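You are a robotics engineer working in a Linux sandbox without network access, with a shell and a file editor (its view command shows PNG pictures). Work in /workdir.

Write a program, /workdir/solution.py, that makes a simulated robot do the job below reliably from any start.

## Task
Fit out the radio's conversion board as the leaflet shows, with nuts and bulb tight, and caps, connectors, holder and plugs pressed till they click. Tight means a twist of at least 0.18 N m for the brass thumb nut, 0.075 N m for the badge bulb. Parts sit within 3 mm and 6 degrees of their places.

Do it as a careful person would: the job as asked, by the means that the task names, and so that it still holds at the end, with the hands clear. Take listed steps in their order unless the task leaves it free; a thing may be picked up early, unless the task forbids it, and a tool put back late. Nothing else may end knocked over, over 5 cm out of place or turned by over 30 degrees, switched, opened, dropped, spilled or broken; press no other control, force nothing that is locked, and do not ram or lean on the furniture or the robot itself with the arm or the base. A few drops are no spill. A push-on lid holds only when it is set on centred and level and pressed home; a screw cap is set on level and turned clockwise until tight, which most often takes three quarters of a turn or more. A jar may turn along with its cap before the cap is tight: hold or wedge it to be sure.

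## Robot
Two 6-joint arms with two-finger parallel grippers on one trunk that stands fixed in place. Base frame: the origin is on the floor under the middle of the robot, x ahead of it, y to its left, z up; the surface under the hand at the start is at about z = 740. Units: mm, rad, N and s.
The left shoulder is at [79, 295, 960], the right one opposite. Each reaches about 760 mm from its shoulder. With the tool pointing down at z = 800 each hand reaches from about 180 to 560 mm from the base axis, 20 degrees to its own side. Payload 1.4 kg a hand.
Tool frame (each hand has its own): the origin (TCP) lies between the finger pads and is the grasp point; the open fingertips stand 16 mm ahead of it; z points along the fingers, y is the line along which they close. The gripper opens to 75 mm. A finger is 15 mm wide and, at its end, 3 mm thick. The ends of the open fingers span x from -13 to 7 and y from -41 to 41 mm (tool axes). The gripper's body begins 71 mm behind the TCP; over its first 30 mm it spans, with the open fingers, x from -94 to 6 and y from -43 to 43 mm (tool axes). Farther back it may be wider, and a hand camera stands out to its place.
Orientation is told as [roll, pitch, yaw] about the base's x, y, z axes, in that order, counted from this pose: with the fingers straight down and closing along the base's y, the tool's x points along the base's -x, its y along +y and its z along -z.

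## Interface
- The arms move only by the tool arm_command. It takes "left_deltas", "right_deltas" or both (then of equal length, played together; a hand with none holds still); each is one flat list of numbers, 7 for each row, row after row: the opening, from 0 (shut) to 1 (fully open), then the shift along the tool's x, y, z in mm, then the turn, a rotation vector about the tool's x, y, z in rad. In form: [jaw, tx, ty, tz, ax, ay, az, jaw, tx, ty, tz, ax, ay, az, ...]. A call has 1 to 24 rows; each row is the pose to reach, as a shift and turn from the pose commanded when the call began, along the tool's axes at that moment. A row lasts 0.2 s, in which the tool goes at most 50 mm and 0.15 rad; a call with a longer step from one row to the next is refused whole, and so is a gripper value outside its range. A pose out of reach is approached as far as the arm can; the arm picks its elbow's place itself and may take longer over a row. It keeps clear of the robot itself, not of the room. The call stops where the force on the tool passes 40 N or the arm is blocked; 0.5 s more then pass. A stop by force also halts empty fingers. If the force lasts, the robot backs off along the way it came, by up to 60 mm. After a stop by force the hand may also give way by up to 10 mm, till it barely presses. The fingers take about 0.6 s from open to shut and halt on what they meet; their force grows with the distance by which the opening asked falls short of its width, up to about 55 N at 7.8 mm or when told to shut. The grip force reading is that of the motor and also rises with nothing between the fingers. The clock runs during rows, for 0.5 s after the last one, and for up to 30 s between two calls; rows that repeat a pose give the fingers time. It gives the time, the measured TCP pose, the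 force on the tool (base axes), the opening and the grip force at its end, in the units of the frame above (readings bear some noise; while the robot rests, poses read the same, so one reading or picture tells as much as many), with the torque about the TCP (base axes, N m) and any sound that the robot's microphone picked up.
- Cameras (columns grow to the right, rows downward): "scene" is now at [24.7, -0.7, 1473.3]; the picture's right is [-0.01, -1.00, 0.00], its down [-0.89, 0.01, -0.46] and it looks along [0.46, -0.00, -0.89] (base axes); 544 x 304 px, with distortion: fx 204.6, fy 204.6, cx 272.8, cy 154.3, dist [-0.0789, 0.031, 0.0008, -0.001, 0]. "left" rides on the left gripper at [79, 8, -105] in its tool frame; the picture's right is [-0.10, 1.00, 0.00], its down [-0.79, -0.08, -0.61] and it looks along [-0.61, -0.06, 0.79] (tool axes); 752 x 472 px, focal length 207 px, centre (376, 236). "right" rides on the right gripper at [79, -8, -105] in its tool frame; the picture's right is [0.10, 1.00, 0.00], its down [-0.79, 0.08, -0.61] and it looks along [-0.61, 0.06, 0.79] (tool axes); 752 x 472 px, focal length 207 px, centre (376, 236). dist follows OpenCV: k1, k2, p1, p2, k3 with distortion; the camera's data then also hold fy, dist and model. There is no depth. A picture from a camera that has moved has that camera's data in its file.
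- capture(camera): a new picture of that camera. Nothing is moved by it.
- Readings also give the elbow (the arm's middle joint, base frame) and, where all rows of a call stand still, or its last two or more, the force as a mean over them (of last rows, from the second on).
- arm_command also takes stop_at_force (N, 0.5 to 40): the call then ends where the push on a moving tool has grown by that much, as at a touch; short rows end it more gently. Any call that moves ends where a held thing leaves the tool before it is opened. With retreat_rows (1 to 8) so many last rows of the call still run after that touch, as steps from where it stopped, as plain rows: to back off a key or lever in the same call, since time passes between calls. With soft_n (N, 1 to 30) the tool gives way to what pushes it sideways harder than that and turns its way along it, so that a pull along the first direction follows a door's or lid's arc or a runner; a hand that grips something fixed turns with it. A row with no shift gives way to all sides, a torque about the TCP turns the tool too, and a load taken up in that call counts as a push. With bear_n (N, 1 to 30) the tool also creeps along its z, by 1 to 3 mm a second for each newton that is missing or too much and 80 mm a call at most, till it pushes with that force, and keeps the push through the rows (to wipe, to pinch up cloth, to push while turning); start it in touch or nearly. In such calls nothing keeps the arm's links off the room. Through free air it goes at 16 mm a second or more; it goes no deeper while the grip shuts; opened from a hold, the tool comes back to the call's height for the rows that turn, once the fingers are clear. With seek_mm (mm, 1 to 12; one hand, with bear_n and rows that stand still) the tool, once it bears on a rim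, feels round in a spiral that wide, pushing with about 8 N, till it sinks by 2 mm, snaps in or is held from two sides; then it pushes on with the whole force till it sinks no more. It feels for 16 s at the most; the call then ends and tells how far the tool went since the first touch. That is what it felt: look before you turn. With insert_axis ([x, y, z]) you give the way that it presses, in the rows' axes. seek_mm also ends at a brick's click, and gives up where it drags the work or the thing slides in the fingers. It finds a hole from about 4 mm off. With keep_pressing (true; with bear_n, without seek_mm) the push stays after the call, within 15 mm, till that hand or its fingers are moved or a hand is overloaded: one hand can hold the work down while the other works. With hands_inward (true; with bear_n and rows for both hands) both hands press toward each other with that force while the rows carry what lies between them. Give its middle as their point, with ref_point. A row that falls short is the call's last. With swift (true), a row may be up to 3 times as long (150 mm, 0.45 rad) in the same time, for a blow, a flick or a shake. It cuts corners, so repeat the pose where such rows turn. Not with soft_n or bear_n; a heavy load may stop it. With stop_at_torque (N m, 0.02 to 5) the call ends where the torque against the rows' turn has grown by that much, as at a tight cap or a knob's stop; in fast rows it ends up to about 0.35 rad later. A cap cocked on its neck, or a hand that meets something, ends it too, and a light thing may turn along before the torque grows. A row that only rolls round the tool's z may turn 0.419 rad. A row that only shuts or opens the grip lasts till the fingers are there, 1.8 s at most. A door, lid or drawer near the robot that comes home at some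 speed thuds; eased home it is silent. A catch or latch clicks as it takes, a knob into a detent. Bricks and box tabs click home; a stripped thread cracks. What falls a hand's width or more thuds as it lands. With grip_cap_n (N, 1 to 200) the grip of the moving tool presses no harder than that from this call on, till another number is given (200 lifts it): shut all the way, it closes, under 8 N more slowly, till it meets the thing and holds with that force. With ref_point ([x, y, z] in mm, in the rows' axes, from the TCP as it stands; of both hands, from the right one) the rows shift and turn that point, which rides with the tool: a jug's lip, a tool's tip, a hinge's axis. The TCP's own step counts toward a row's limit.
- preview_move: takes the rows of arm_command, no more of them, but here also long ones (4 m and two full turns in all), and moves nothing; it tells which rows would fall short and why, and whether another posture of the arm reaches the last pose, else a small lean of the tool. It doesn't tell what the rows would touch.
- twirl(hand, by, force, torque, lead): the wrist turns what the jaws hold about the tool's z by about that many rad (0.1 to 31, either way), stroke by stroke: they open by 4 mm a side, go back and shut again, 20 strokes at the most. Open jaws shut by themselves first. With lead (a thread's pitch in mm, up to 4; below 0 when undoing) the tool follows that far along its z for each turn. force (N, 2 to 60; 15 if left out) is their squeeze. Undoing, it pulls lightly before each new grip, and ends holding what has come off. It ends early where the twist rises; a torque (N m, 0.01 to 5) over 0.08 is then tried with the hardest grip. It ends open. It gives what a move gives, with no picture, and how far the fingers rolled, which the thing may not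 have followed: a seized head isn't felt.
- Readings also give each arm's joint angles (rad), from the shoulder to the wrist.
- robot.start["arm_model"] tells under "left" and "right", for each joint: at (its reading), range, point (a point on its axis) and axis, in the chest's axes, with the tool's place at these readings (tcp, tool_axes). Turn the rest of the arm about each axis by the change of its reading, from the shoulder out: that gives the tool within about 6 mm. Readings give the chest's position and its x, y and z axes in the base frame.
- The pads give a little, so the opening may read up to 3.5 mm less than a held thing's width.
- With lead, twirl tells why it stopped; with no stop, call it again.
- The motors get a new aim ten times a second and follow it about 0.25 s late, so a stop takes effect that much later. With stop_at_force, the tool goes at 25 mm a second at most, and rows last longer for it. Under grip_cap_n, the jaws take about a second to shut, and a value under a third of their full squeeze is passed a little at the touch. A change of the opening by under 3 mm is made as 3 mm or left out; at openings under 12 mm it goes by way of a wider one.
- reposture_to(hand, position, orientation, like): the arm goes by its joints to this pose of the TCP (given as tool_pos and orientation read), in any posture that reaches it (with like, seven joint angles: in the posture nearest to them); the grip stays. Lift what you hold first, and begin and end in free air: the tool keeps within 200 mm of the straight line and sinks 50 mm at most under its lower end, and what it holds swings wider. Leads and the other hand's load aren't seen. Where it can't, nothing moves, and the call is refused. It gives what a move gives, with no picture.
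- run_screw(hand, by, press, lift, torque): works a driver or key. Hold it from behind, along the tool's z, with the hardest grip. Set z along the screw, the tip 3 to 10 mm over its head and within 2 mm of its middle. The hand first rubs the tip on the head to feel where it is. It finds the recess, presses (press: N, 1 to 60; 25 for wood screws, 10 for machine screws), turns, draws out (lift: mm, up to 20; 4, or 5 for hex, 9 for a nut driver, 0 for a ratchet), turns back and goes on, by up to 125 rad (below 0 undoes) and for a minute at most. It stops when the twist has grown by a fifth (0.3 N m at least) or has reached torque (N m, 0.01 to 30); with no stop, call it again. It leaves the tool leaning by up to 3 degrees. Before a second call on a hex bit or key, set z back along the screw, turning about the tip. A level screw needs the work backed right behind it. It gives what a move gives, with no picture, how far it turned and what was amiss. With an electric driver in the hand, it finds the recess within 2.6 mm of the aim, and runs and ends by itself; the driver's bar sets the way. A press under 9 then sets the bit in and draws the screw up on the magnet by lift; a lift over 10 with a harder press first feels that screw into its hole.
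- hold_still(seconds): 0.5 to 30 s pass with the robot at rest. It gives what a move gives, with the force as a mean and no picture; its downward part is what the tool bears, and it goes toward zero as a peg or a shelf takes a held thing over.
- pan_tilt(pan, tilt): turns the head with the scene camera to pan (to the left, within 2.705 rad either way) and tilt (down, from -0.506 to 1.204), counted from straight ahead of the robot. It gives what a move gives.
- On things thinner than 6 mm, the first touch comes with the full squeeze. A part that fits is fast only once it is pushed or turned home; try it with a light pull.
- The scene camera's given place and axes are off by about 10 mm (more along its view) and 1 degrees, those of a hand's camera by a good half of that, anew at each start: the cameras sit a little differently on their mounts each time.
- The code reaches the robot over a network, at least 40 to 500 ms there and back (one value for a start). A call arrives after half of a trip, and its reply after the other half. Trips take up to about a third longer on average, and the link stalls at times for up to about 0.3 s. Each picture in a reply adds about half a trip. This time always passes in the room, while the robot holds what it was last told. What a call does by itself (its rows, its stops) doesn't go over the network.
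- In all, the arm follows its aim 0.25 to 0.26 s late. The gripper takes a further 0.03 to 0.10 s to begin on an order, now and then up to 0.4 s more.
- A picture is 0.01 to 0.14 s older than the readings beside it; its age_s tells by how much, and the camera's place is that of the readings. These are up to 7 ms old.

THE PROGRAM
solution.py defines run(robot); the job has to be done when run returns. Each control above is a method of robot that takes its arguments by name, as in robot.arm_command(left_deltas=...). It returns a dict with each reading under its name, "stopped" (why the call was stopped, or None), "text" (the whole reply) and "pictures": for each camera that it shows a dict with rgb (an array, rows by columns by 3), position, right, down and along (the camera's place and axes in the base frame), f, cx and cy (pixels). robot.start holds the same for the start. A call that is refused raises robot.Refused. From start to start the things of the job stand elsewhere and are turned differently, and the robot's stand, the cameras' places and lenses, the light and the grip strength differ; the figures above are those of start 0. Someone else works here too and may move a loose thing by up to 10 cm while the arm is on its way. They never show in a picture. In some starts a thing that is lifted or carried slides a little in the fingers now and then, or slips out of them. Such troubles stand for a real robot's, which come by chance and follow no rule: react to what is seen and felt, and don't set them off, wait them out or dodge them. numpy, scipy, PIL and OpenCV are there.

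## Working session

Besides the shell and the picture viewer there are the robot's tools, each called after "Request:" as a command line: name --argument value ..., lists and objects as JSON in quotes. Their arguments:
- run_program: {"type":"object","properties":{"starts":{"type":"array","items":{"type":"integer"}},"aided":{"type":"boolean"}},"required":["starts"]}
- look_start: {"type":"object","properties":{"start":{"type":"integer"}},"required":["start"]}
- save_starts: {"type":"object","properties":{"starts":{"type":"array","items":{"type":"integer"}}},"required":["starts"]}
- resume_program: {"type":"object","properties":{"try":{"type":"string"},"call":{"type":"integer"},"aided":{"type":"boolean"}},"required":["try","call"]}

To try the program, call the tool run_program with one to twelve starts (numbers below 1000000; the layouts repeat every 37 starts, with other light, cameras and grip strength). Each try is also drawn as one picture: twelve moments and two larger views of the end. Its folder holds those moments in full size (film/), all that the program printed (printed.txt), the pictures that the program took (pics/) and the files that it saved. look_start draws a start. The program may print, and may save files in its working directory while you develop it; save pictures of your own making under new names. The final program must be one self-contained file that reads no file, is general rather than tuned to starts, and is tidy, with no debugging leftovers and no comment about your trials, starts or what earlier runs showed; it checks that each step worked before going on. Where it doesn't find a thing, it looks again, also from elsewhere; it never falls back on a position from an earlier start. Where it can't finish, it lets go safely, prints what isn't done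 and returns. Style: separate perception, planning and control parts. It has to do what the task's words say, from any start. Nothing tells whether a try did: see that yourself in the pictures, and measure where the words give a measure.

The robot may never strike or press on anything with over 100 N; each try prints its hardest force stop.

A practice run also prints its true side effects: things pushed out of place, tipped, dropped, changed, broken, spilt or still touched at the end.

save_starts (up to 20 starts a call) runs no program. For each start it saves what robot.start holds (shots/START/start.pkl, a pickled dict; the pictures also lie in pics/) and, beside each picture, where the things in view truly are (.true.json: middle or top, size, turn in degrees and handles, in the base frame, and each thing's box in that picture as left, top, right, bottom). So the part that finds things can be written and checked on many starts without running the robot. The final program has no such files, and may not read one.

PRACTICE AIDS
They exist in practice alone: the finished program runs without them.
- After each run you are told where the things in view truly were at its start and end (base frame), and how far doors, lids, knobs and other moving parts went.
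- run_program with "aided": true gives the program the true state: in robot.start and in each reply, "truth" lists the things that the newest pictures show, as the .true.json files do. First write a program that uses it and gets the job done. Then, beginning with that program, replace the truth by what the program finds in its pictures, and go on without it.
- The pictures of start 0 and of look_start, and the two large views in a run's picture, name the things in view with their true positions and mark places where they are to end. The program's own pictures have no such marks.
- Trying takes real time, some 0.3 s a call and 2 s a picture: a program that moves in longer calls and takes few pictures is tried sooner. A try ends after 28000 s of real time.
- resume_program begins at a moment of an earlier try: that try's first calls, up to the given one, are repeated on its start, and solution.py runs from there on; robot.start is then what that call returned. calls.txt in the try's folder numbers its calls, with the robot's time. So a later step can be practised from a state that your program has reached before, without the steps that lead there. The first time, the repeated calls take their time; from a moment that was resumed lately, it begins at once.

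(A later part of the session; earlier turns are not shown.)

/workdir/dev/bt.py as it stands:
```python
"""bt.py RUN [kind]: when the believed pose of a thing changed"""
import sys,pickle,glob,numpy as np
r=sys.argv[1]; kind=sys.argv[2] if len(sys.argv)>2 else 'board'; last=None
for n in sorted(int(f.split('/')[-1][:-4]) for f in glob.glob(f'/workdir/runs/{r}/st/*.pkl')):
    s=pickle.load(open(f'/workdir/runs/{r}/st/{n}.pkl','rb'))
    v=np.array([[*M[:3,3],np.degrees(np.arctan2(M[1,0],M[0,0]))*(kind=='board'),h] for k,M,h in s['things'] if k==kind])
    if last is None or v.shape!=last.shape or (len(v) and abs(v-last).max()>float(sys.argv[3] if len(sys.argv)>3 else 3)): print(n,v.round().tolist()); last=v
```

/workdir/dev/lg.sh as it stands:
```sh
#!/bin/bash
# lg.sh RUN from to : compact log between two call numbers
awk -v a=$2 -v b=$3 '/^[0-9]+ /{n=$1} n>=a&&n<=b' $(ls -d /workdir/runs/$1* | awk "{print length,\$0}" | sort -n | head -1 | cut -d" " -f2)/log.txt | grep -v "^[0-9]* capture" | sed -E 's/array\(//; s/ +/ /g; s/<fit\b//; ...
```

```bash
cd /workdir && cat src/i_job.py src/g_control.py
```

```text
# ======================================================================================
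# The job
# ======================================================================================

@dataclass(eq=False)
class Place:
    """Where the leaflet wants a part: on the board, or on the part in another place."""
    kind: Kind
    on: object
    at: tuple
    part: Thing = None
    turns: float = 0.0      # how far the part has been screwed in
    fast: bool = False      # clicked home or screwed tight

    @property
    def host(self):
        return self.on.part if isinstance(self.on, Place) else self.on

    @property
    def pose(self):
        return self.host.pose @ pose(p=self.at)

    @property
    def height(self):
        """How far over its seat the part should stand by now."""
        thread = self.kind.thread
        return max(self.kind.stop - self.turns * thread.pitch, 0) if thread else 0.0

    def vacate(self):
        """Takes the part to be loose again, and gives it."""
        part, self.part, self.turns = self.part, None, 0.0
        part.hand_to(None)
        return part

    @property
    def done(self):
        return self.part is not None and (self.fast or not (self.kind.clicks or self.kind.thread))


def leaflet_steps(board):
    amp, holder = Place(AMP, board, (*AMP_AT, BOARD_TOP + 14)), Place(HOLDER, board, (*SEAT_AT, 16))
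    posts = [AMP_AT + xy for xy in AMP_HOLES]
    return [*[Place(SPACER, board, (*xy, BOARD_TOP)) for xy in posts], amp,
            *[Place(CAP, board, (*xy, BOARD_TOP + 14 + PCB)) for xy in posts],
            *[Place(TERMINAL, amp, (*xy, PCB)) for xy in SOCKETS_AT],
            Place(SUPPLY, board, (*TRAY_AT, BOARD_TOP)), Place(BAR, board, (*TRAY_AT, BOARD_TOP + 32)),
            *[Place(NUT, board, (*xy, BOARD_TOP + 44)) for xy in STUDS_AT],
            Place(PLUG, amp, (*JACK_AT, 4)),
            *[Place(LEVER, board, (*xy, BOARD_TOP)) for xy in CLIPS_AT],
            holder, Place(BULB, holder, (0, 0, 27))]


class Job:
    """Works through the leaflet."""
    TRIES = 8

    def __init__(self, robot):
        self.fitter = Fitter(robot)
        self.scene, self.planner = self.fitter.scene, self.fitter.planner
        self.places = leaflet_steps(self.scene.board)

    def attempt(self, action, *args):
        """Does a step; after trouble, gets the hands clear and tries it another way."""
        self.planner.setbacks.clear()
        for n in range(self.TRIES):
            try:
                return action(*args)
            except Trouble:
                self.fitter.recover()
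                if n == self.TRIES - 1:
                    raise

    def choose(self, kind):
        """A loose part of the kind; it is looked for if none is known."""
        scene, board = self.scene, self.scene.board.middle
        self.fitter.review(scene.surplus())
        if not scene.loose(kind):
            lost = [t.middle for t in scene.parts if t.kind is kind and not t.known]
            self.fitter.search(kind, scene.cord_root[0] if kind is PLUG else [*lost, board][0])
        return min(scene.loose(kind), key=lambda t: norm(t.middle - board) / 1000 + 2 * self.planner.blur(()))

    def plan(self, find_leg, thing, *goal):
        """A leg for the thing; if there seems to be none, its surroundings get a closer look."""
        try:
            return find_leg(thing, *goal)
        except Trouble:
            self.scene.survey(self.fitter.observe(thing.middle, 100 + thing.kind.radius))
            raise

    def complete(self):
        """Looks for the parts that have not been seen yet."""
        self.fitter.review(self.scene.surplus())
        for kind in LOOSE_KINDS:
            if kind in self.scene.missing() and kind is not STAND:
                with suppress(Trouble):
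                    self.fitter.search(kind, self.scene.board.middle)

    def bring_near(self, thing):
        for _ in range(3):
            if is_far(thing):
                self.fitter.inspect(thing)
            way = is_far(thing) and self.planner.drag(thing)
            if way:
                self.fitter.drag(thing, *way)
            if not thing.known:
                raise Trouble(f"the {thing.kind.name} has rolled away")

    def move(self, thing):
        """Lays a part in the open; the plug is lifted so that its cord clears the studs."""
        self.bring_near(thing)
        hand = self.fitter.pick(thing, self.plan(self.planner.haul, thing))
        if thing.kind is PLUG and norm(thing.middle - self.scene.cord_root[0]) < CORD_LENGTH - 60:
            hand.rise(100)
        self.fitter.lay(hand)

    def gather(self, kind):
        """Moves into the open those parts of a kind to which the board's fittings would bar the way."""
        for thing in self.scene.loose(kind):
            if thing.loose and self.planner.hemmed_in(thing, [FITTINGS] + [CORD_ARCH] * (kind not in (CAP, TERMINAL))):
                self.move(thing)

    def clear_cord(self, place):
        """Where the cord has come to lie along the supply, lifts the plug over the studs on to
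        the mat. If that fails twice, the supply is taken out and set in anew."""
        if place.part and len(self.planner.setbacks) in (2, 5):
            self.move(place.vacate())
        if not place.part:
            self.fit(place)
        for _ in range(3):
            tangled, plug = self.fitter.cord_by(place.part), self.choose(PLUG)
            root, outward = self.scene.cord_root
            if not tangled and (plug.middle - root) @ outward > 0:
                return
            self.move(plug)
        raise Trouble("the cord stays in the way")

    def untangle(self, thing):
        """Gets the cord away from a part that is to be taken, by moving the plug or else the part."""
        for _ in range(3):
            if not self.fitter.cord_by(thing):
                return
            plug = None if len(self.planner.setbacks) % 3 == 2 else self.choose(PLUG)
            self.move(plug if plug and self.planner.has_room_for(plug) else thing)

    def fetch(self, place):
        """Gives a hand that holds a part as the place needs it."""
        thing = self.choose(place.kind)
        for n in range(6):
            if n > 1:
                self.scene.survey(self.fitter.observe((thing.middle + place.pose[:3, 3]) / 2, 200))
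            if not thing.loose:
                thing = self.choose(place.kind)
            self.bring_near(thing)
            if thing.kind.rests[0] is not UPRIGHT or thing.pose[2, 2] < 0.7:
                self.fitter.inspect(thing)
            if thing.kind.cord_free and len(self.planner.setbacks) < 5:
                self.untangle(thing)
            leg = self.plan(self.planner.next_leg, thing, place.pose)
            hand = self.fitter.pick(thing, leg)
            if leg.lean is not None:
                return hand
            self.fitter.lay(hand, leg.end)
        raise Trouble(f"the {place.kind.name} cannot be turned the right way")

    def confirm(self, place):
        """Checks that the part stands in its place, by one clear sight or two fair ones."""
        thing, kind, scene, sights, last = place.part, place.kind, self.scene, 0, None
        tolerance = np.full(3, 2.8) if kind.thread is None else np.array([5.5, 5.5, 2.8 + kind.stop - place.height])
        for view in self.fitter.views_of(thing):
            scene.track_board(view)
            seat = shifted(aligned(kind, place.pose, thing.pose), place.height * UP)
            thing.put(seat, [1, 1, 2, DEG, DEG, DEG], place.host)
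            clear = scene.track(view, thing, share=0.66)
            seen, last = clear or scene.track(view, thing, share=0.4), thing.pose if clear else last
            if seen and (abs(thing.middle - apply(seat, kind.middle)) < tolerance).all():
                sights += 2 if clear else 1
            if sights > 1 or place.fast:
                return
        place.vacate().forget()
        if last is not None:
            thing.put(last, np.repeat([2, 3 * DEG], 3))
        raise Trouble(f"the {kind.name} is not in its place")

    def reclaim(self, place):
        """Sees whether a part that has been lost stands in its place."""
        kind = place.kind
        view, thing = self.fitter.observe(apply(place.pose, kind.middle), 110 + 2.5 * kind.radius), self.scene.spare(kind)
        self.scene.track_board(view)
        last = thing.pose
        thing.put(shifted(place.pose, kind.stop / 2 * UP), [1, 1, 1 + kind.stop / 2, DEG, DEG, DEG], place.host)
        if self.scene.shows_at(view, thing):
            place.part = thing
        else:
            thing.put(last, Scene.AT_REST)
            thing.forget()

    def fit(self, place):
        if place.part is None and self.planner.setbacks and place.kind in self.scene.missing():
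            self.reclaim(place)
        if place.part is None:
            place.fast = self.fitter.set_in(self.fetch(place), place)
        self.confirm(place)
        if place.kind.clicks and not place.fast:
            place.fast = any(self.fitter.press_home(place, force) for force in (28, 36))
        if place.kind.clicks and not place.fast:
            self.confirm(place)
            place.fast = place.part.pose[2, 3] < place.pose[2, 3] + 0.9
            if not place.fast:
                place.vacate()
                raise Trouble(f"the {place.kind.name} does not click")
        if place.kind is PLUG:
            self.planner.reserved = [CORD_ARCH]
        if not place.kind.thread:
            place.part.constrain(aligned(place.kind, place.pose, place.part.pose),
                                 [0.7, 0.7, 0.1, 0.1 * DEG, 0.1 * DEG, DEG], against=place.host)

    def run_down(self, place):
        """Screws a nut down to just over the bar, which would tip if it were clamped at one end."""
        if self.planner.setbacks:
            self.fit(place)
        self.fitter.screw(place, (place.height - 1.3) / place.kind.thread.pitch)

    def tighten(self, place):
        if self.planner.setbacks:
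            self.fit(place)
        place.fast = self.fitter.screw(place, place.height / place.kind.thread.pitch + 3)
        if not place.fast:
            raise Trouble(f"the {place.kind.name} does not get tight")

    def steps(self):
        nuts = [place for place in self.places if place.kind is NUT]
        yield from ((step,) for step in (self.fitter.find_board, self.fitter.explore, self.complete))
        yield from ((self.gather, kind) for kind in (BAR, LEVER, BULB, HOLDER, NUT, TERMINAL, CAP))
        for place in self.places:
            yield self.fit, place
            if place.kind is SUPPLY:
                yield from ((self.clear_cord, place), (self.fit, place))
            if place is nuts[0]:
                yield self.run_down, place
            elif place.kind.thread:
                yield self.tighten, place
            if place is nuts[1]:
                yield from ((self.tighten, nut) for nut in nuts)

    def run(self):
        for action, *args in self.steps():
            try:
                self.attempt(action, *args)
            except Trouble as trouble:
                if action not in (self.gather, self.clear_cord):
                    print(f"Stopped: {trouble}.")
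                    break
        for hand in self.fitter.hands.values():
            with suppress(Trouble):
                self.fitter.park(hand)
        left = [place.kind.name for place in self.places if not place.done]
        print(f"Not done: {', '.join(left)}." if left else "The board is fitted out.")


def run(robot):
    Job(robot).run()
# ======================================================================================
# Control: one hand
# ======================================================================================

class Hand:
    """Drives one arm so that its true tool, not its command, goes where it is sent."""
    STIFFNESS = np.array([370, 370, 370, 16, 16, 16]) * 1e3     # of the joints, N mm / rad
    ROW_SHIFT, ROW_TURN, ROWS = 42.0, 0.125, 22

    def __init__(self, robot, scene, arm):
        self.robot, self.scene, self.arm = robot, scene, arm
        self.aim, self.jaw, self.parked = self.told, 1.0, False
        self.held, self.leg = None, None
        self.force, self.moment, self.clicks = np.zeros(3), np.zeros(3), 0

    @property
    def told(self):
        return chain(self.arm.side, self.arm.q)[0]

    @property
    def balls(self):
        own = gripper_balls(max(self.arm.gap, self.jaw * FULL_GAP))
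        if self.held is None:
            return own
        points = apply(self.held.local, self.held.kind.hull)
        return np.vstack([own, np.c_[points, np.zeros(len(points))]])

    @property
    def parking(self):
        return pose(tool_axes(0.7 * self.arm.side, 0.12), (285, 480 * self.arm.side, 1000))

    @property
    def bears(self):
        """Whether the tool rests on something."""
        return self.force[2] > 7

    def grips(self, width):
        return self.jaw == 0 and max(width - 4.5, 4) < self.arm.gap < width + 1.5

    def _listen(self, reply):
        for sounds in re.findall("heard:(.*)", reply["text"]):
            self.clicks += len(re.findall("snap|click", sounds)) - sounds.count("pop")
        return reply

    def look(self):
        name = self.arm.name
        return self.scene.view_from(self.arm, self._listen(self.robot.capture(camera=name))["pictures"][name])

    def _send(self, aims, **options):
        """One call, a row for each aim. Tells whether a torque that was waited for ended it."""
        arm, rows = self.arm, []
        for aim in aims:
            rows += [self.jaw, *untwist(inv(self.aim) @ aim)]
        try:
            reply = self._listen(self.robot.arm_command(**{arm.name + "_deltas": list(map(float, rows))}, **options))
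        except self.robot.Refused as refusal:
            raise Trouble(f"move refused: {refusal}")
        self.force = np.array(reply.get(arm.name + "_mean force", reply[arm.name + "_force"]))
        self.moment = np.array(reply[arm.name + "_moment"])
        arm.moved_to(arm.told_pose(reply), self.force)
        arm.gap, self.parked = reply[arm.name + "_finger_gap"], False
        behind = "short by" in reply["text"] and norm((self.told - aims[-1])[:3, 3]) > 35 and not self.bears
        self.aim = self.told if reply["stopped"] or behind else aims[-1]
        if behind:
            raise Trouble("the arm falls short")
        if reply["stopped"] and "torque grew" not in reply["stopped"]:
            raise Trouble(f"move stopped: {reply['stopped']}")
        return bool(reply["stopped"])

    def follow(self, readings, pace=1.0, trust=0.6, **options):
        """Runs through joint readings, easing in and out. The share `trust` of what the
        tool then falls short is made up for in all later moves."""
        readings = np.array([solve_joints(self.arm.side, self.aim)[0], *readings])
        tools = np.array([chain(self.arm.side, q)[0] for q in readings])
        steps = np.array([untwist(D) for D in inv(tools[:-1]) @ tools[1:]])
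        rows = np.maximum(norm(steps[:, :3], axis=1) / self.ROW_SHIFT, norm(steps[:, 3:], axis=1) / self.ROW_TURN)
        along = np.r_[0, np.cumsum(np.maximum(rows, abs(np.diff(readings, axis=0)).max(1) / 0.2) + 1e-6)] / pace
        speeds = np.ones(int(along[-1] + 2.3) if along[-1] > 0.3 else 1)
        speeds[[0, -1]] = 0.5, 0.2
        at = np.cumsum(speeds) / speeds.sum() * along[-1]
        route = np.array([np.interp(at, along, joint) for joint in readings.T]).T
        for part in np.array_split(route, (len(route) - 1) // self.ROWS + 1):
            if self._send([chain(self.arm.side, q)[0] for q in part], **options):
                return True
        self.aim = self.aim @ twist(trust * (not self.bears) * untwist(inv(self.aim) @ self.told))
        return False

    def _pushing(self, q, push, point=(0, 0, 0)):
        """The aim with which the soft joints, held at q, push down at a point of the tool frame."""
        tool, points, axes = chain(self.arm.side, q)
        return q + push * (np.cross(apply(tool, point) - points, -UP) * axes).sum(1) / self.STIFFNESS

    def trace(self, tools, pace, trust=0.0, push=0.0, **options):
        return self.follow([self._pushing(self.arm.joints_for(M), push) for M in tools], pace, trust, **options)

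    def glide(self, target, pace=0.5, trust=0.6):
        """Takes the tool straight to the target."""
        self.trace(line(self.arm.pose, target), pace, trust)

    def rise(self, height, pace=0.4):
        """Lifts the tool, as straight as the arm's reach allows."""
        self.glide(self.arm.within_reach(shifted(self.arm.pose, height * UP)), pace)

    def withdraw(self, way):
        """Draws the open fingers back from a part, and up."""
        M = self.arm.pose
        self.glide(self.arm.within_reach(shifted(M, 16 * UP - way * M[:3, 2])), 0.4)

    def settle(self, target, point=(0, 0, 0), tolerance=1.1):
        """Comes down on the target, and hops till a point of the tool frame is within the
        tolerance. Always arriving from above keeps the joints' friction the same.
        Where it rests on something, it aims a little higher."""
        for _ in range(4):
            if self.bears:
                target = shifted(target, 1.5 * UP)
            elif norm((apply(target, point) - apply(self.arm.pose, point)) * (1, 1, 0.7)) < tolerance:
                break
            self.trace([shifted(target, 5 * UP), target], 0.12, 0.6)

    def press(self, point, way, limit=28.0):
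        """Pushes down at a point of the tool frame, harder and harder, till a click is heard
        or the tool has gone that way; then it eases off. True after a click."""
        q, clicks, floor = solve_joints(self.arm.side, self.aim)[0], self.clicks, self.arm.pose[2, 3] - way
        for push in np.arange(6, 2.2 * limit, 5):
            self._send([chain(self.arm.side, self._pushing(q, f, point))[0] for f in (push - 2.5, push, push, push)])
            if self.clicks > clicks or self.force[2] > limit or self.arm.pose[2, 3] < floor:
                break
        self.trace([self.arm.pose], 0.4)
        return self.clicks > clicks

    def open(self, gap):
        self.jaw = min(gap / FULL_GAP, 1.0)
        self._send([self.aim], grip_cap_n=200)

    def close(self, force):
        self.jaw = 0.0
        self._send([self.aim] * 2, grip_cap_n=force)
```

```bash
cd /workdir && cat src/h_skills.py
```

```text
# ======================================================================================
# Control: handling parts
# ======================================================================================

class Fitter:
    """Looks, picks, lays, sets in, presses and screws with either hand."""
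    PECKS = 6

    def __init__(self, robot):
        self.robot, self.scene = robot, Scene(robot.start)
        self.planner = Planner(self.scene)
        self.hands = {arm: Hand(robot, self.scene, arm) for arm in self.scene.arms.values()}
        self.finger_views = dict.fromkeys(self.hands, 0)

    # ---- travelling and looking

    def park(self, hand):
        if not hand.parked:
            hand.jaw = 1.0
            hand.follow(self.planner.path(hand.arm, hand.parking, hand.balls))
            hand.parked = True

    def travel(self, hand, target):
        for other in self.hands.values():
            if other is not hand:
                self.park(other)
        if hand.held and hand.held.kind is SUPPLY:
            way = self.planner.lead_in(hand.arm, target, hand.balls, hand.held, hand.leg.trailing)
            if way:
                hand.follow(way, 0.5)
                hand.leg.trailing = True
        hand.follow(self.planner.path(hand.arm, target, hand.balls))

    def come_over(self, hand, target):
        """Goes to target(), a pose on the board, after a look from above the board's fittings."""
        for _ in range(3):
            meant = target()
            self.travel(hand, self.planner.raised(hand.arm, meant, hand.balls, TABLE + STUD_TOP + 10))
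            view = hand.look()
            seen = self.scene.track_board(view)
            if hand.held:
                self.scene.track_held(view, hand.held)
            if seen is False:
                raise Trouble("the board is not where it was")
            if norm(target()[:3, 3] - meant[:3, 3]) < 8:
                return hand.glide(target(), 0.4)
        raise Trouble("the board does not keep still")

    def observe(self, point, distance, arm=None, sight=-UP):
        arm, tool = self.planner.viewpoint(point, distance, arm, sight)
        hand = self.hands[arm]
        hand.jaw = 1.0
        self.travel(hand, tool)
        view = hand.look()
        if self.finger_views[arm] < 4:
            self.finger_views[arm] += bool(self.scene.track_fingers(view))
        return view

    def views_of(self, thing):
        """Pictures of a thing: first from where a hand is, then from two sides."""
        hand = min(self.hands.values(), key=lambda h: norm(h.arm.pose[:3, 3] - thing.middle))
        yield hand.look()
        for side in (1, -1):
            yield self.observe(thing.middle, 110 + 1.5 * thing.kind.radius, sight=unit(np.array([0.3, 0.5 * side, -1])))

    def find_board(self):
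        for hand in self.hands.values():
            if self.scene.board.known:
                self.park(hand)
            else:
                hand.follow([hand.arm.reach(hand.parking)[0]])
                hand.parked = True
        for pan, tilt in ((0, 1.0), (0.15, 0.85), (-0.15, 1.15)):
            self.robot.pan_tilt(pan=pan, tilt=tilt)
            if self.scene.overview(self.robot.capture(camera="scene")["pictures"]["scene"]):
                return
        raise Trouble("the board is not to be seen")

    def regain_board(self):
        """Looks for the board from above after it was missed, in the end with the head camera."""
        for side in (1, -1):
            sight = unit(np.array([0.35, 0.5 * side, -1]))
            if self.scene.track_board(self.observe(self.scene.board.middle, 290, sight=sight)):
                return
        self.find_board()

    def _outlooks(self, arm):
        return self.scene.board.pose[:3, 3] + np.array(
            [(-130, 100, 0), (-90, 280, 0), (80, 280, 0), (-60, 400, 0)]) * (1, arm.side, 1)

    def explore(self):
        """Looks over the board and the whole mat with both hands."""
        scene = self.scene
        for arm in self.hands:
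            for attempt in range(5):
                sight = unit(np.array([0.35, 0.5 * arm.side * (-1) ** attempt, -1]))
                if scene.track_board(self.observe(scene.board.middle, 270, arm, sight)) and attempt:
                    break
            for point in self._outlooks(arm):
                scene.survey(self.observe(point, 270, arm))

    def search(self, kind, near):
        """Looks from `near` outward till all things of the kind are found."""
        around = near * (1, 1, 0) + TABLE * UP + np.array([(0, 0, 0), (-70, 0, 0), (40, 70, 0), (40, -70, 0)])
        farther = np.vstack([*map(self._outlooks, self.hands), self.scene.board.pose[:3, 3]])
        for point in [*around, *sorted(farther, key=lambda p: norm(p - near))]:
            with suppress(Trouble):
                self.scene.survey(self.observe(point, 180 if norm(point - near) < 100 else 250))
            self.review(self.scene.surplus())
            if self.scene.loose(kind) and kind not in self.scene.missing():
                return
        self.review(t for t in self.scene.parts if t.loose and not self.scene.loose(kind))
        if not self.scene.loose(kind):
            raise Trouble(f"no {kind.name} is to be found")

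    def review(self, things):
        """Takes a close look at things that may have been mistaken."""
        for thing in things:
            with suppress(Trouble):
                self.inspect(thing)

    def inspect(self, thing):
        """Takes a close look from above, to be sure which way round a part lies."""
        radius, grain = thing.kind.radius, thing.grain
        for distance in (85, 70):
            if thing.known and not thing.inspected:
                view, thing.grain = self.observe(thing.middle, distance + 1.6 * radius), np.inf
                self.scene.survey(view, 1.2)
                thing.inspected, grain = thing.grain < 0.55 + radius / 120, min(thing.grain, grain)
        thing.grain = grain
        if not thing.known:
            raise Trouble(f"the {thing.kind.name} is not where it was")

    def cord_by(self, thing):
        """Looks from above whether the cord is in the way of taking a part."""
        view = self.observe(thing.middle, 140 + thing.kind.radius)
        self.scene.survey(view)
        if not thing.known:
            raise Trouble(f"the {thing.kind.name} is not where it was")
        return self.scene.cord_by(view, thing)

    # ---- taking and leaving

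    def drag(self, thing, arm, first, last):
        """Draws a far part nearer under the back of a finger."""
        hand, believed = self.hands[arm], thing.middle
        self.travel(hand, shifted(first, 45 * UP))
        hand.close(20)
        for height in (24, 12):
            view = hand.look()
            self.scene.track_around(view, thing)
            self.scene.track(view, thing, 1)
            hand.glide(shifted(first, thing.middle - believed + height * UP), 0.3)
        hand.glide(shifted(first, thing.middle - believed), 0.12)
        hand.trace(line(hand.arm.pose, shifted(last, thing.middle - believed)), 0.12, push=2)
        hand.rise(40)
        thing.forget()
        self.scene.survey(hand.look())
        if not thing.known:
            self.scene.survey(self.observe(apply(last, (0, 0, FINGER[0, 0])), 120))

    def pick(self, thing, leg):
        scene, hand, kind = self.scene, self.hands[leg.arm], thing.kind

        def grasp():
            return aligned(kind, squared(thing), leg.start) @ leg.grasp

        hand.jaw = min(leg.gap / FULL_GAP, 1.0)
        self.travel(hand, shifted(grasp(), 30 * UP))
        view = hand.look()
        scene.track_around(view, thing)
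        if not (scene.track(view, thing, 0.5, 0.6, 12) or scene.track(view, thing, 3)
                or scene.track_propped(view, thing)):
            thing.known = False
            scene.survey(view)
            raise Trouble(f"the {kind.name} is not where it was")
        if not self.planner.can_take(hand.arm, grasp(), leg.gap, thing):
            raise Trouble(f"the {kind.name} cannot be taken as planned")
        hand.glide(shifted(grasp(), 16 * UP))
        hand.glide(shifted(grasp(), 0.5 * UP), 0.25)
        view = hand.look()
        scene.track_around(view, thing)
        scene.track(view, thing, 0.2)
        hand.settle(grasp(), tolerance=1.4)
        if hand.bears and hand.arm.pose[2, 3] > grasp()[2, 3] + 3.5:
            raise Trouble(f"the fingers do not get down round the {kind.name}")
        hand.close(kind.squeeze)
        leg.start = aligned(kind, squared(thing), leg.start)
        scene.mat |= scene.footprint(kind, thing.pose, 10)
        self._take_hold(hand, thing, leg)
        for plug in scene.loose(PLUG) if kind is SUPPLY else ():
            leg.trailing = apply(inv(thing.pose), plug.middle)[0] < CORD_ROOT[0] - 25
            plug.forget()
        hand.rise(25)
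        if not hand.grips(leg.width):
            raise Trouble(f"the {kind.name} is not held right")
        scene.track_held(hand.look(), thing)
        return hand

    @staticmethod
    def _take_hold(hand, thing, leg):
        """Follows how the closing fingers have turned and centred a part."""
        tool, pinched = hand.arm.pose, leg.width is None
        if pinched:
            turned = in_line(thing.kind, leg.start, leg.start @ leg.grasp, hand.arm.gap)
            thing.local = turned @ inv(leg.start) @ thing.pose
            leg.grasp, leg.width = inv(turned) @ leg.start @ leg.grasp, hand.arm.gap + 1
        thing.hand_to(hand.arm)
        hand.held, hand.leg = thing, leg
        thing.loosen([1.1, 3, 0.4, 5 * DEG, 1 * DEG, 5 * DEG], tool[:3, :3])
        thing.constrain(tool @ inv(leg.grasp), [99, 0.1, 99, 0.4 * DEG, 99, 0.4 * DEG], tool[:3, :3], hand.arm)
        if pinched:
            thing.loosen([3, 3, 2, 4 * DEG, 4 * DEG, 10 * DEG])

    @staticmethod
    def let_go(hand, host=None):
        thing, hand.held = hand.held, None
        thing.hand_to(host)
        hand.open(hand.arm.gap + RELEASE_PLAY + 1.5)
        hand.withdraw(thing.kind.retreat)

    def lay(self, hand, where=None):
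        """Sets the held part down at a pose on the mat, and sees how it comes to rest."""
        scene, thing = self.scene, hand.held
        if where is None:
            where = self.planner.resting_place(thing, hand.leg)

        def tool(height):
            level = where @ hand.leg.grasp
            part = level @ thing.local
            M = shifted(level, apply(where, thing.kind.middle) - apply(part, thing.kind.middle))
            under = min(apply(M @ thing.local, thing.kind.corners)[:, 2].min(), lowest(M, gripper_balls(hand.arm.gap)))
            return shifted(M, (height + scene.floor_under(M[:3, 3]) - under) * UP)

        self.travel(hand, tool(20))
        view = hand.look()
        scene.track_board(view)
        if not hand.grips(hand.arm.gap):
            raise Trouble(f"the {thing.kind.name} has slipped")
        scene.track_held(view, thing)
        hand.glide(tool(4), 0.25)
        hand.glide(tool(0.3), 0.1)
        self.let_go(hand)
        thing.put(settled(thing.kind, thing.pose, scene.floor_under(thing.middle)),
                  [3, 3, 0.2, 0.6 * DEG, 0.6 * DEG, 6 * DEG])
        view = hand.look()
        if not scene.track(view, thing):
            thing.known = False
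            scene.survey(view)

    def recover(self):
        """Gets both hands empty and clear, whatever went wrong."""
        self.planner.setbacks.append(max(self.hands.values(), key=lambda hand: not hand.parked).arm.pose)
        for hand in self.hands.values():
            if hand.held and hand.arm.gap > 4:
                hand.held.inspected = False
                with suppress(Trouble):
                    hand.rise(hand.held.kind.entry + 8, 0.2)
                    self.lay(hand)
            if hand.held:
                hand.held.forget()
                hand.held = None
            if not hand.parked:
                with suppress(Trouble):
                    hand.open(max(hand.arm.gap + RELEASE_PLAY, 20))
                    hand.glide(self.planner.raised(hand.arm, hand.arm.pose, hand.balls, TABLE + 50), 0.3)
        if self.scene.board_missed:
            with suppress(Trouble):
                self.regain_board()

    # ---- fitting

    def set_in(self, hand, place):
        """Lowers the held part into its place and lets go; tells whether it clicked. Where it
        lands on the rim, it is lifted and tried again where the opening most likely is."""
        thing, kind, free_way = hand.held, place.kind, place.kind.entry - place.kind.stop

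        def goal():
            return aligned(kind, place.pose, hand.leg.end) @ hand.leg.lean

        def tool(height, aside=(0, 0)):
            return shifted(goal(), (*aside, height)) @ inv(thing.local)

        def offset():
            return thing.pose[:3, 3] - goal()[:3, 3]

        def entered():
            return free_way < 3 or offset()[2] < kind.entry - min(5, 0.4 * kind.entry)

        self.come_over(hand, lambda: tool(kind.entry + 12))
        self._sight(hand, place)
        search = RimSearch(kind.capture, thing.doubt(place.host, thing.pose[:3, 3])[:2, :2])
        for _ in range(self.PECKS):
            if not self.planner.can_take(hand.arm, tool(kind.stop), hand.leg.width, thing):
                raise Trouble(f"the {kind.name} cannot be set in as it is held")
            hand.glide(tool(kind.entry + 3, search.aim), 0.15)
            self._sight(hand, place)
            hand.settle(tool(kind.entry + 3, search.aim), thing.local[:3, 3])
            clicks, tried = hand.clicks, offset()[:2]
            hand.glide(tool(kind.entry - min(free_way + 2.5, 8), search.aim), 0.12, 0)
            if not entered() and hand.force[2] < 5:
                hand.glide(tool(kind.entry - min(free_way + 2.5, 8) - 3.5, search.aim), 0.1, 0)
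            if entered():
                if free_way > 7:
                    hand.glide(tool(kind.stop - 1.5, search.aim), 0.15, 0)
                if kind.clicks and hand.clicks == clicks:
                    hand.press(thing.local[:3, 3], offset()[2] + 4)
                if hand.clicks == clicks:
                    self._sight(hand, place)
                inside = min(kind.entry - 2, 5) if kind.clicks else kind.entry - min(0.62 * free_way - 0.6, 9)
                if hand.clicks > clicks or offset()[2] < inside and norm(offset()[:2]) < kind.capture + 2.5:
                    place.part = thing
                    self.let_go(hand, place.host)
                    return hand.clicks > clicks
            search.missed(tried)
            hand.glide(tool(kind.entry + 7, search.aim), 0.2, 0)
        raise Trouble(f"the {kind.name} does not go in")

    def _sight(self, hand, place):
        """Sees where the held part and its place are."""
        scene, view = self.scene, hand.look()
        seen = scene.track_board(view)
        for thing in scene.things:
            if thing.parent is scene.board and thing.kind is AMP:
                seen = scene.track(view, thing, 0.15, 0.45, 16) or scene.track(view, thing, 1) or seen
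        if seen is False:
            raise Trouble("the board is not where it was")
        if not hand.grips(hand.leg.width):
            raise Trouble(f"the {place.kind.name} has slipped")
        scene.track_held(view, hand.held)

    def press_home(self, place, force):
        """Presses a part that stands in its place with the shut fingertips; True on a click."""
        thing = place.part
        arm, poke, point = self.planner.poke(thing, place.pose)
        hand = self.hands[arm]

        def tool(height):
            return shifted(place.pose @ poke, (thing.pose[2, 3] - place.pose[2, 3] + height) * UP)

        self.travel(hand, tool(30))
        hand.close(20)
        self.come_over(hand, lambda: tool(12))
        self.scene.track(hand.look(), thing)
        hand.settle(tool(4), point)
        clicks = hand.clicks
        hand.glide(tool(-2), 0.1, 0)
        clicked = hand.clicks > clicks or hand.press(point, place.kind.stop + 5, force)
        hand.rise(25)
        return clicked

    def screw(self, place, turns):
        """Turns a part clockwise, stroke by stroke; True if it is tight within so many turns."""
        scene, thing, thread = self.scene, place.part, place.kind.thread
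        arm, stroke, width = self.planner.stroke(thing, place.pose)
        hand, sweep = self.hands[arm], (len(stroke) - 1) * STROKE_STEP / (2 * np.pi)

        def tools(height=0.0):
            return shifted(place.pose @ stroke, (place.height + height) * UP)

        hand.jaw = (width + STROKE_PLAY) / FULL_GAP
        self.come_over(hand, lambda: tools(20)[0])
        goal, firmness, frictions = place.turns + turns, 0, []
        for n in count():
            if n % 4 == 0:
                scene.track_board(hand.look())
                hand.glide(tools(3 if n else 8)[0], 0.2)
                hand.settle(tools()[0], tolerance=1.4)
            hand.close(thread.squeeze)
            if not hand.grips(width):
                raise Trouble(f"the {thing.kind.name} is not between the fingers")
            push = thread.push * (place.height < thread.pitch)
            stopped = hand.trace(tools(-0.7)[1:], 0.4 if firmness else 1.0, push=push, stop_at_torque=thread.limit)
            reached = int(norm(tools()[:, :3, :3] - arm.pose[:3, :3], axis=(1, 2)).argmin())
            place.turns += sweep * reached / (len(stroke) - 1)
            hard = stopped and reached <= 2 or n > 0 and hand.moment[2] - np.mean(frictions) > thread.tight
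            firmness = firmness + 1 + hard if stopped or hard else 0
            if push:
                hand.trace(tools()[reached:reached + 1], 0.5)
            hand.open(width + STROKE_PLAY)
            if firmness >= 3 or place.turns >= goal and not firmness:
                hand.rise(25)
                return firmness >= 3
            hand.trace(tools()[reached::-1], 1.1)
            frictions.append(np.clip(-hand.moment[2], 0, 0.1))
```

```bash
cd /workdir && dev/lg.sh 039_start151 985 1095 170; sed -n 1,60p runs/039_start151/sum.txt | tail -12; python dev/bt.py 039_start151 2>&1 | tail -12
```

```text
985 1557s r glide<rise<screw 3 [502.2 -8. 846.3] F [0.5 -0.3 -2.9]  gap 36.3 0.1
 SCREWED True 6.31
CHECKPOINT 985
STEP fit 15 plug
986 1562s r travel<observe<inspect 22 [515.1 -135.9 791.5] F [0. 0.8 1.8]  gap 75.0 0.1
 fit board 153 0.53 11 [3.4 0.5 2.9 0.2 -0.5 -0.1]
 LEG plug [466. -94. 746.] right yaw 85 tilt 30 askew 75.0 lean -0.00 axis [0. 0.55 0.84]
988 1568s r travel<pick<fetch 22 [465.6 -91.3 787.1] F [-1.4 0.3 1.2]  gap 75.0 0.1
 fit board 354 0.61 1 [-0.5 0.1 -0.8 0. 0.1 -0.1]
 fit plug 39 0.16 0 [-0.4 0.2 0. -0. -0. -0.1]
 fit plug 29 0.18 10 [6.4 5.6 0.1 -0. -0.1 12. ]
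 fit plug 43 0.15 7 [1.3 3.3 6.9 -1.8 -2.3 1.6]
 fit board 363 0.61 1 [-0.2 -0. 0. 0. 0. -0.1]
 TROUBLE the plug is not where it was
990 1571s r open<recover<do 1 [465.4 -91.4 787. ] F [-0.68 0. 1.33]  gap 75.0 0.1
991 1572s r glide<recover<do 3 [464.4 -91.4 802.5] F [-0.7 0.2 -2.7]  gap 75.0 0.0
992 1576s r travel<observe<reclaim 14 [524.6 -21.1 837.4] F [-1.5 -0.9 0.5]  gap 75.0 0.2
 fit board 640 0.81 1 [0.4 -1. -0.1 0. -0. -0.2]
994 1580s r travel<observe<search 18 [463.9 -119.3 839.6] F [7.4 4. -0.7]  gap 75.0 0.0
995 1584s r travel<observe<search 18 [482. -122.8 792.6] F [-0.3 1.1 1.7]  gap 75.0 0.0
 fit board 281 0.71 1 [0.2 0.4 0.4 0. -0. -0.1]
997 1587s r travel<observe<inspect 8 [489.9 -132.8 784.6] F [0.3 0. 1.2]  gap 75.0 0.0
 fit board 116 0.15 0 [0.6 -0.4 0.2 0. -0. -0.1]
 fit board 124 0.37 1 [-1.7 -1.9 0.3 -0. -0. -0.3]
 fit board 112 0.53 0 [0.4 -2. -0.3 -0. 0. -0.3]
 fit board 116 0.15 0 [0.6 -0.4 0.2 0. -0. -0.1]
999 1590s r travel<observe<inspect 5 [515.2 -135.4 789.2] F [0.2 -0.2 3.3]  gap 75.0 0.1
 fit board 144 0.28 15 [1.6 2. 2.3 0.2 -0.3 0.2]
 fit board 132 0.20 2 [0.9 0.7 -0.2 -0. 0. 1. ]
 fit board 151 0.17 0 [6.6 -0.2 -0.2 -0. 0. 1.9]
 fit board 144 0.28 15 [1.6 2. 2.3 0.2 -0.3 0.2]
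 LEG plug [461. -88. 761.] right yaw -80 tilt -10 askew 50.3 lean -0.00 axis [0. 0.75 0.66]
1001 1595s r travel<pick<fetch 10 [458. -83.9 799. ] F [-5.1 -0.8 0.5]  gap 50.0 0.1
 fit board 199 0.73 2 [-0.6 1. -0.4 0. 0.1 -0. ]
 fit plug 44 0.86 3 [1.1 -0.4 -1.1 0. 0. -0.4]
1003 1596s r glide<pick<fetch 2 [458. -83. 787.5] F [-0.3 -0.9 1.4]  gap 50.0 0.1
1004 1597s r glide<pick<fetch 3 [457.4 -82.2 772.7] F [-0.5 0.2 2.6]  gap 50.0 0.0
 fit board 136 0.69 2 [-0.2 0. 0.1 0. 0. -0.1]
 fit plug 45 0.59 1 [-0.2 -0.3 -0.1 0. 0.1 -0.1]
1006 1599s r close<pick<fetch 2 [458.9 -82.4 771.8] F [1.13 -0.58 1.7 ]  gap 10.2 50.7
1007 1600s r glide<rise<pick 3 [461.1 -85.3 789.6] F [2.2 1.5 -7.5]  gap 10.1 51.5
 fit plug 42 0.31 3 [0.9 -1. 5.9 -0.1 -0. -4.1]
 fit plug 49 0.29 2 [1.1 -0.2 7.2 -0.4 -0. -5. ]
 fit plug 50 0.29 1 [1.1 0.2 6.9 2.1 0.3 -5.2]
1009 1603s r travel<lay<fetch 12 [364.8 -154.2 782.8] F [1.6 -0.3 7.2]  gap 10.1 51.2
 fit board 708 0.04 2 [1.9 -1.6 0.4 -0. -0.1 -0.2]
 fit board 755 0.05 9 [-6.2 1.6 -2.1 -0.1 0.2 -1. ]
 fit board 689 0.22 16 [-58.4 -60.9 -3.3 -0.3 0.4 -21.5]
 fit board 708 0.04 2 [1.9 -1.6 0.4 -0. -0.1 -0.2]
 fit plug 32 0.55 6 [8.4 -3.4 -3.2 0.5 0.9 -0.7]
 fit plug 34 0.57 5 [7.8 -3.1 -1.8 0.7 1.4 -0.6]
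 fit plug 33 0.46 4 [6.4 -2.7 1.6 3. 6.4 -0.7]
1011 1606s r glide<lay<fetch 4 [356. -154.1 769.9] F [2.7 -6.4 15.7]  gap 9.9 51.1
1012 1608s r glide<lay<fetch 5 [354.3 -155.1 765.5] F [3. -4.7 12.4]  gap 10.1 51.1
1013 1609s r open<let_go<lay 1 [353.5 -159.2 769.6] F [3.01 -1.65 4.39]  gap 19.0 0.1
1014 1612s r glide<withdraw<let_go 8 [365.5 -163.4 857.8] F [-4.9 -1.4 -0.1]  gap 18.2 0.2
 fit plug 41 0.47 2 [1.2 -3.6 -0.9 -0. -0. 3.5]
 fit board 762 0.04 1 [0.9 -0. 0.6 -0. -0.1 0. ]
 fit board 768 0.04 6 [-5. -4.1 -0.6 -0.1 0.1 -0.7]
 fit board 707 0.53 15 [-69.4 -100.4 -0. 0.2 0.3 -19.4]
 fit board 762 0.04 1 [0.9 -0. 0.6 -0. -0.1 0. ]
 REVIEW cap [556. -87. 748.]
1016 1617s r travel<observe<inspect 10 [614.4 -90.7 804.5] F [-0.7 -1.9 1.5]  gap 75.0 0.1
 REVIEW spacer [429. -34. 746.]
1018 1622s r travel<observe<inspect 14 [486.7 -31.3 859. ] F [6.9 4.6 -0.2]  gap 75.0 0.0
1019 1625s r travel<observe<inspect 13 [370.7 32.6 788.5] F [0.5 0.5 3.2]  gap 74.9 0.1
 fit board 160 0.00 7 [-3. 0.4 -2. -0.2 0.3 0.2]
 fit board 169 0.01 28 [2.7 -14.4 -2.5 -0.3 0.2 0.5]
 fit board 566 0.07 31 [-83.2 -74.7 -5. -0.4 0.6 -24. ]
 fit board 160 0.00 7 [-3. 0.4 -2. -0.2 0.3 0.2]
1021 1632s r travel<observe<search 19 [384.3 -63.6 861.3] F [1.2 0.2 -0.9]  gap 75.0 0.2
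1022 1636s r travel<observe<search 18 [468.2 -117.7 803.7] F [-5.1 -10.3 23.1]  gap 74.3 0.0
 fit board 235 0.08 7 [2.6 -3.8 -0.6 -0.1 -0. -0.4]
 fit board 235 0.10 2 [2.3 -3.7 -0.4 -0. -0. 0.1]
 fit board 307 0.11 3 [-37.3 18.7 -0.2 0. -0. -17.4]
 fit board 235 0.08 7 [2.6 -3.8 -0.6 -0.1 -0. -0.4]
 REVIEW cap [493. -201. 748.]
1024 1644s r travel<observe<inspect 13 [545.6 -245. 786.2] F [-0.8 0.3 1.8]  gap 75.0 0.1
 REVIEW cap [529. -90. 746.]
1026 1647s r travel<observe<inspect 6 [591.4 -117.5 785.1] F [-7.1 -3.7 0.6]  gap 75.0 0.0
 REVIEW spacer [369. -60. 746.]
1028 1653s r park<travel<observe 16 [284.5 -480.8 998.2] F [4. -1.9 1.1]  gap 75.0 0.0
1029 1658s l travel<observe<inspect 20 [398.8 -128.8 796.9] F [-3.2 6.2 16.1]  gap 75.0 0.0
 fit board 146 0.07 31 [-1.5 -7.7 6. -0.4 -0.2 -0.7]
 fit board 146 0.06 9 [1.8 -6.4 2.9 -0.2 -0.1 1. ]
 fit board 313 0.06 26 [23.4 -59.1 -8.4 0.2 0.3 -2.2]
 fit board 146 0.07 31 [-1.5 -7.7 6. -0.4 -0.2 -0.7]
1031 1667s l park<travel<observe 21 [276.4 472.6 998.8] F [4. 2.4 2.5]  gap 75.0 0.1
1032 1670s r travel<observe<inspect 13 [414.6 -248.5 893. ] F [0.1 -0.6 1.8]  gap 75.0 0.1
1033 1673s r travel<observe<inspect 12 [288.5 3. 795.7] F [-3.3 -4.1 19.1]  gap 75.0 0.0
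 fit board 220 0.06 2 [0.7 -1.7 -2.7 -0.1 0.1 -0.2]
 fit board 220 0.08 3 [-0.1 -2.6 -2.6 -0.1 0.1 0.6]
 fit board 306 0.14 16 [-41.6 118.5 -3.3 -0. 0.1 -28.5]
 fit board 220 0.06 2 [0.7 -1.7 -2.7 -0.1 0.1 -0.2]
1035 1678s r travel<observe<search 12 [359.7 -4.6 809.8] F [-2.2 -3.5 1. ]  gap 75.0 0.1 heard: thud thud thud thud
 fit board 897 0.00 0 [0.1 0.2 -0.1 0.1 0. -0.1]
 fit board 893 0.00 10 [-5.7 1.3 2.3 0.2 -0.2 0.5]
 fit board 897 0.00 0 [0.1 0.2 -0.1 0.1 0. -0.1]
 REVIEW cap [373. -67. 746.]
1037 1683s r travel<observe<inspect 9 [331.5 7.8 785.9] F [-0.5 0.3 2. ]  gap 75.0 0.0
 fit board 230 0.00 5 [-2.7 2.2 -0.9 -0. 0.1 0.3]
 fit board 225 0.01 5 [-4.2 -1.8 -1.5 -0.2 0.2 0.7]
 fit board 230 0.00 5 [-2.7 2.2 -0.9 -0. 0.1 0.3]
1039 1687s r park<travel<observe 13 [414.1 -283.9 903.5] F [4.7 0. 0.1]  gap 75.0 0.1
1040 1690s r park<travel<observe 12 [284.1 -481.6 995.9] F [4. -3.6 1.9]  gap 75.0 0.1
1041 1694s l travel<observe<search 14 [508.1 93.2 793. ] F [-5.7 2.2 2. ]  gap 75.0 0.0
 fit board 503 0.02 9 [2.7 0.3 2.3 -0.1 -0.4 -0.1]
 fit board 479 0.02 11 [5.3 5.8 2. -0.1 -0.3 -0.2]
 fit board 363 0.13 31 [-141. -157.2 0.2 -0. -0. 23.1]
 fit board 503 0.02 9 [2.7 0.3 2.3 -0.1 -0.4 -0.1]
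1043 1698s l park<travel<observe 14 [275.5 471.9 993.7] F [3.6 1.8 0.4]  gap 75.0 0.0
1044 1701s r travel<observe<search 12 [507.8 -190.5 787.6] F [-3.4 -0.3 1.3]  gap 75.0 0.0
 fit board 246 0.00 3 [-1.1 2.5 0.9 0.1 -0.1 0.2]
 fit board 248 0.00 6 [6.5 0.4 0.3 0. -0.1 0.3]
 fit board 101 0.00 1 [-2.7 23.3 0.2 0. -0. 7.4]
 fit board 246 0.00 3 [-1.1 2.5 0.9 0.1 -0.1 0.2]
 REVIEW spacer [760. -92. 746.]
1046 1708s r travel<observe<inspect 20 [683.1 -78.5 833.5] F [1. -0.3 1.6]  gap 75.0 0.2
1048 1712s r travel<observe<search 14 [494.3 -11.3 897.3] F [-4.2 -4.5 -1.2]  gap 75.0 0.2
1049 1715s r travel<observe<search 13 [354.4 -8.8 800.7] F [0.7 0.1 1.7]  gap 75.0 0.1
 fit board 680 0.00 3 [0.6 -2.3 -1.5 -0.1 0.2 -0.3]
 fit board 711 0.00 12 [1.9 -9.5 -1.9 -0.2 0.2 0.2]
 fit board 680 0.00 3 [0.6 -2.3 -1.5 -0.1 0.2 -0.3]
1051 1721s r park<travel<observe 14 [415.1 -302.8 924. ] F [-2.2 -0.5 -1.5]  gap 75.0 0.0
1052 1724s r park<travel<observe 13 [285.7 -483. 999. ] F [-0.4 0.7 -0.3]  gap 75.0 0.0
1053 1727s l travel<observe<search 14 [518.4 101. 856.9] F [-6.7 2.5 -0.5]  gap 75.0 0.1
 fit board 679 0.01 4 [-2.4 -1.3 -0.9 0. 0.3 -0.1]
 fit board 667 0.01 8 [5.2 -5. 1.5 -0.1 -0.2 -0.1]
 fit board 361 0.11 47 [-219.4 -165. -0.1 0. 0. -1.6]
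 fit board 679 0.01 4 [-2.4 -1.3 -0.9 0. 0.3 -0.1]
1055 1732s l park<travel<observe 14 [275.6 471. 997. ] F [-2.7 -2.4 -2.5]  gap 75.0 0.1
1056 1735s r travel<observe<search 9 [444.2 -256.5 869.2] F [-2.4 0.5 0.3]  gap 75.0 0.1
 fit board 191 0.00 1 [-1.5 0.4 -0.7 -0. 0.1 0.1]
 fit board 189 0.00 10 [-5.4 -5.3 -1.3 -0.1 0.2 -1.3]
 fit board 191 0.00 1 [-1.5 0.4 -0.7 -0. 0.1 0.1]
1058 1738s r travel<observe<search 10 [552.4 -314.3 852.2] F [-5.3 1.5 0. ]  gap 75.0 0.1
1060 1743s r park<travel<observe 14 [284.7 -477.6 997.8] F [1.6 -1.4 0.6]  gap 75.0 0.0
1061 1746s l travel<observe<search 11 [434.9 161.3 884.7] F [-3.9 1.7 1. ]  gap 75.0 0.0
 fit board 601 0.00 0 [-0.1 0. -0.3 -0. 0. 0.1]
 fit board 590 0.00 4 [-3.6 -4.7 -0.2 -0. 0.1 0.2]
 fit board 601 0.00 0 [-0.1 0. -0.3 -0. 0. 0.1]
1063 1750s l park<travel<observe 11 [276.3 471.4 995.8] F [3.9 2.1 1.1]  gap 75.0 0.0
1064 1753s r travel<observe<search 10 [456.6 -401.6 857.1] F [2.4 -1.3 1. ]  gap 75.0 0.1
1066 1756s r park<travel<observe 10 [283.9 -479.5 997.8] F [3.6 -1. 1. ]  gap 75.0 0.2
1067 1758s l travel<observe<search 7 [431.3 352.3 867.4] F [-2.5 -2. 0.8]  gap 75.0 0.1
1069 1762s l travel<observe<search 8 [569.6 371.8 855.3] F [-8.8 -3.2 0.1]  gap 75.0 0.0
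 fit board 109 0.00 2 [-0.3 1.6 -0.8 0.1 0. 0.1]
 fit board 133 0.00 10 [-6.5 5.3 -0.4 0. 0.1 0.2]
 fit board 109 0.00 2 [-0.3 1.6 -0.8 0.1 0. 0.1]
 REVIEW cap [603. 492. 746.]
1071 1768s l travel<observe<inspect 18 [647.2 517.9 796.3] F [4.7 1. -0.1]  gap 75.0 0.1
1073 1773s l travel<observe<search 21 [453.2 393.7 862.7] F [5.7 0. -0.4]  gap 75.0 0.0
 REVIEW stand [375. -41. 748.]
1075 1778s l travel<observe<inspect 15 [335.8 -37.9 806.2] F [0.6 -0.5 1.7]  gap 75.0 0.0
 fit board 196 0.00 15 [1. 6.6 -1.3 0.3 0.1 0.6]
 fit board 199 0.00 2 [0.5 2.6 -0. 0. 0. -0.9]
 fit board 196 0.00 15 [1. 6.6 -1.3 0.3 0.1 0.6]
 REVIEW lever connector [362. 173. 747.]
1077 1784s l travel<observe<inspect 12 [337.9 108.7 783. ] F [-0.9 -0.8 2.8]  gap 75.0 0.0
 fit board 415 0.00 1 [-0.8 -1.5 0. -0. 0. -0.1]
 fit board 404 0.01 17 [-8.6 1.1 -1.8 0.1 0.2 -2.1]
 fit board 415 0.00 1 [-0.8 -1.5 0. -0. 0. -0.1]
 REVIEW lamp holder [319. -356. 753.]
1079 1788s l park<travel<observe 12 [374.4 325.1 899.6] F [2. 0.5 -0.7]  gap 75.0 0.1
1080 1791s l park<travel<observe 11 [276.8 472.8 994.4] F [2.8 2.1 0. ]  gap 75.0 0.1
1081 1793s r travel<observe<inspect 8 [377.5 -352.7 784.1] F [0.9 0.9 1.6]  gap 75.0 0.1
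 fit board 319 0.00 0 [-1. 0.5 -0.6 -0. 0.1 0.1]
 fit board 320 0.00 5 [5.1 1.3 2. 0.1 -0.2 0.3]
 fit board 319 0.00 0 [-1. 0.5 -0.6 -0. 0.1 0.1]
 REVIEW lever connector [380. 304. 747.]
1083 1797s r park<travel<observe 8 [284.2 -482.1 997.1] F [0.1 0.2 -1.9]  gap 75.0 0.1
1084 1802s l travel<observe<inspect 18 [388.3 234.1 780.7] F [1.2 0.2 1.3]  gap 75.0 0.1
 fit board 496 0.01 1 [1. 1. -0.2 0. -0. 0.1]
 fit board 501 0.01 3 [2.8 3.3 -0.3 0. -0. -0.8]
 fit board 335 0.03 15 [115.7 -34.4 0.2 -0. -0. 33.7]
 fit board 496 0.01 1 [1. 1. -0.2 0. -0. 0.1]
 REVIEW bulb [470. -335. 751.]
1086 1808s l park<travel<observe 18 [277.8 472.9 994.3] F [0.2 0.1 -1.6]  gap 75.0 0.2
1087 1810s r travel<observe<inspect 9 [489.9 -407.4 788.9] F [-4. 0.5 1.4]  gap 75.0 0.0
1089 1812s r travel<observe<inspect 4 [489.9 -406. 789.2] F [1.5 -0.3 1.2]  gap 75.0 0.1
 TROUBLE no plug is to be found
1091 1813s r open<recover<do 1 [489.9 -406. 789.3] F [1.88 0.01 0.48]  gap 75.0 0.1
1092 1814s r glide<recover<do 3 [489.6 -406.2 804.4] F [1.2 0. -3.4]  gap 75.0 0.1
1093 1819s r travel<observe<regain_board 19 [467.1 -5.2 952.8] F [4.9 3.4 0.1]  gap 75.0 0.1
 fit board 474 0.00 0 [0.1 0.5 0.6 0.1 -0.1 0. ]
 fit board 478 0.00 3 [1.5 3.4 1.5 0.1 -0.2 -0.4]
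 fit board 474 0.00 0 [0.1 0.5 0.6 0.1 -0.1 0. ]
1095 1824s r park<travel<observe 16 [284.7 -482.1 997.7] F [2.6 -2.7 2.1]  gap 75.0 0.0
tighten 14 thumb nut 841 6.27
tighten 13 thumb nut 937 6.12
tighten 14 thumb nut 971 6.31
fit 15 plug 985 H [989: the plug is not where it was] s H l r r r r r r r r r r r r r [1090: no plug is to be found] r r r [1152: no plug is to be found] r r [1211: no plug is to be found] r r r r [1268: no plug is to be found] r r [1326: no plug is to be found] r [1380: no plug is to be found] r [1436: no plug is to be found]
FAILED 15
fit 16 lever connector 1451 [1462: the board is not where it was] l [1495: the board is not where it was] l [1529: the board is not where it was] l [1562: the board is not where it was] l [1595: the board is not where it was] l [1630: the board is not where it was] l [1663: the board is not where it was] l [1697: the board is not where it was] l
FAILED 16
fit 17 lever connector 1722 [1733: the board is not where it was] l [1768: the board is not where it was] l [1803: the board is not where it was] l [1839: the board is not where it was] l [1873: the board is not where it was] l [1907: the board is not where it was] l [1940: the board is not where it was] l [1977: the board is not where it was] l
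FAILED 17
fit 18 lamp holder 2000 l ~ [2027: the board is not where it was] l ~ [2064: the board is not where it was] l [2104: the board is not where it was] l [2135: the lamp holder is not where it was] s ~ [2170: the board is not where it was] l s [2216: the board is not where it was] ~ l [2255: the board is not where it was] l [2290: the board is not where it was] l
FAILED 18
cpu 469 calls 2312 left [15, 16, 17, 18, 19]
7 [[504.0, 44.0, 740.0, 93.0, 0.0]]
9 [[514.0, 53.0, 740.0, 94.0, 0.0]]
11 [[524.0, 39.0, 740.0, 91.0, 0.0]]
27 [[523.0, 43.0, 740.0, 91.0, 0.0]]
171 [[523.0, 46.0, 740.0, 91.0, 0.0]]
```

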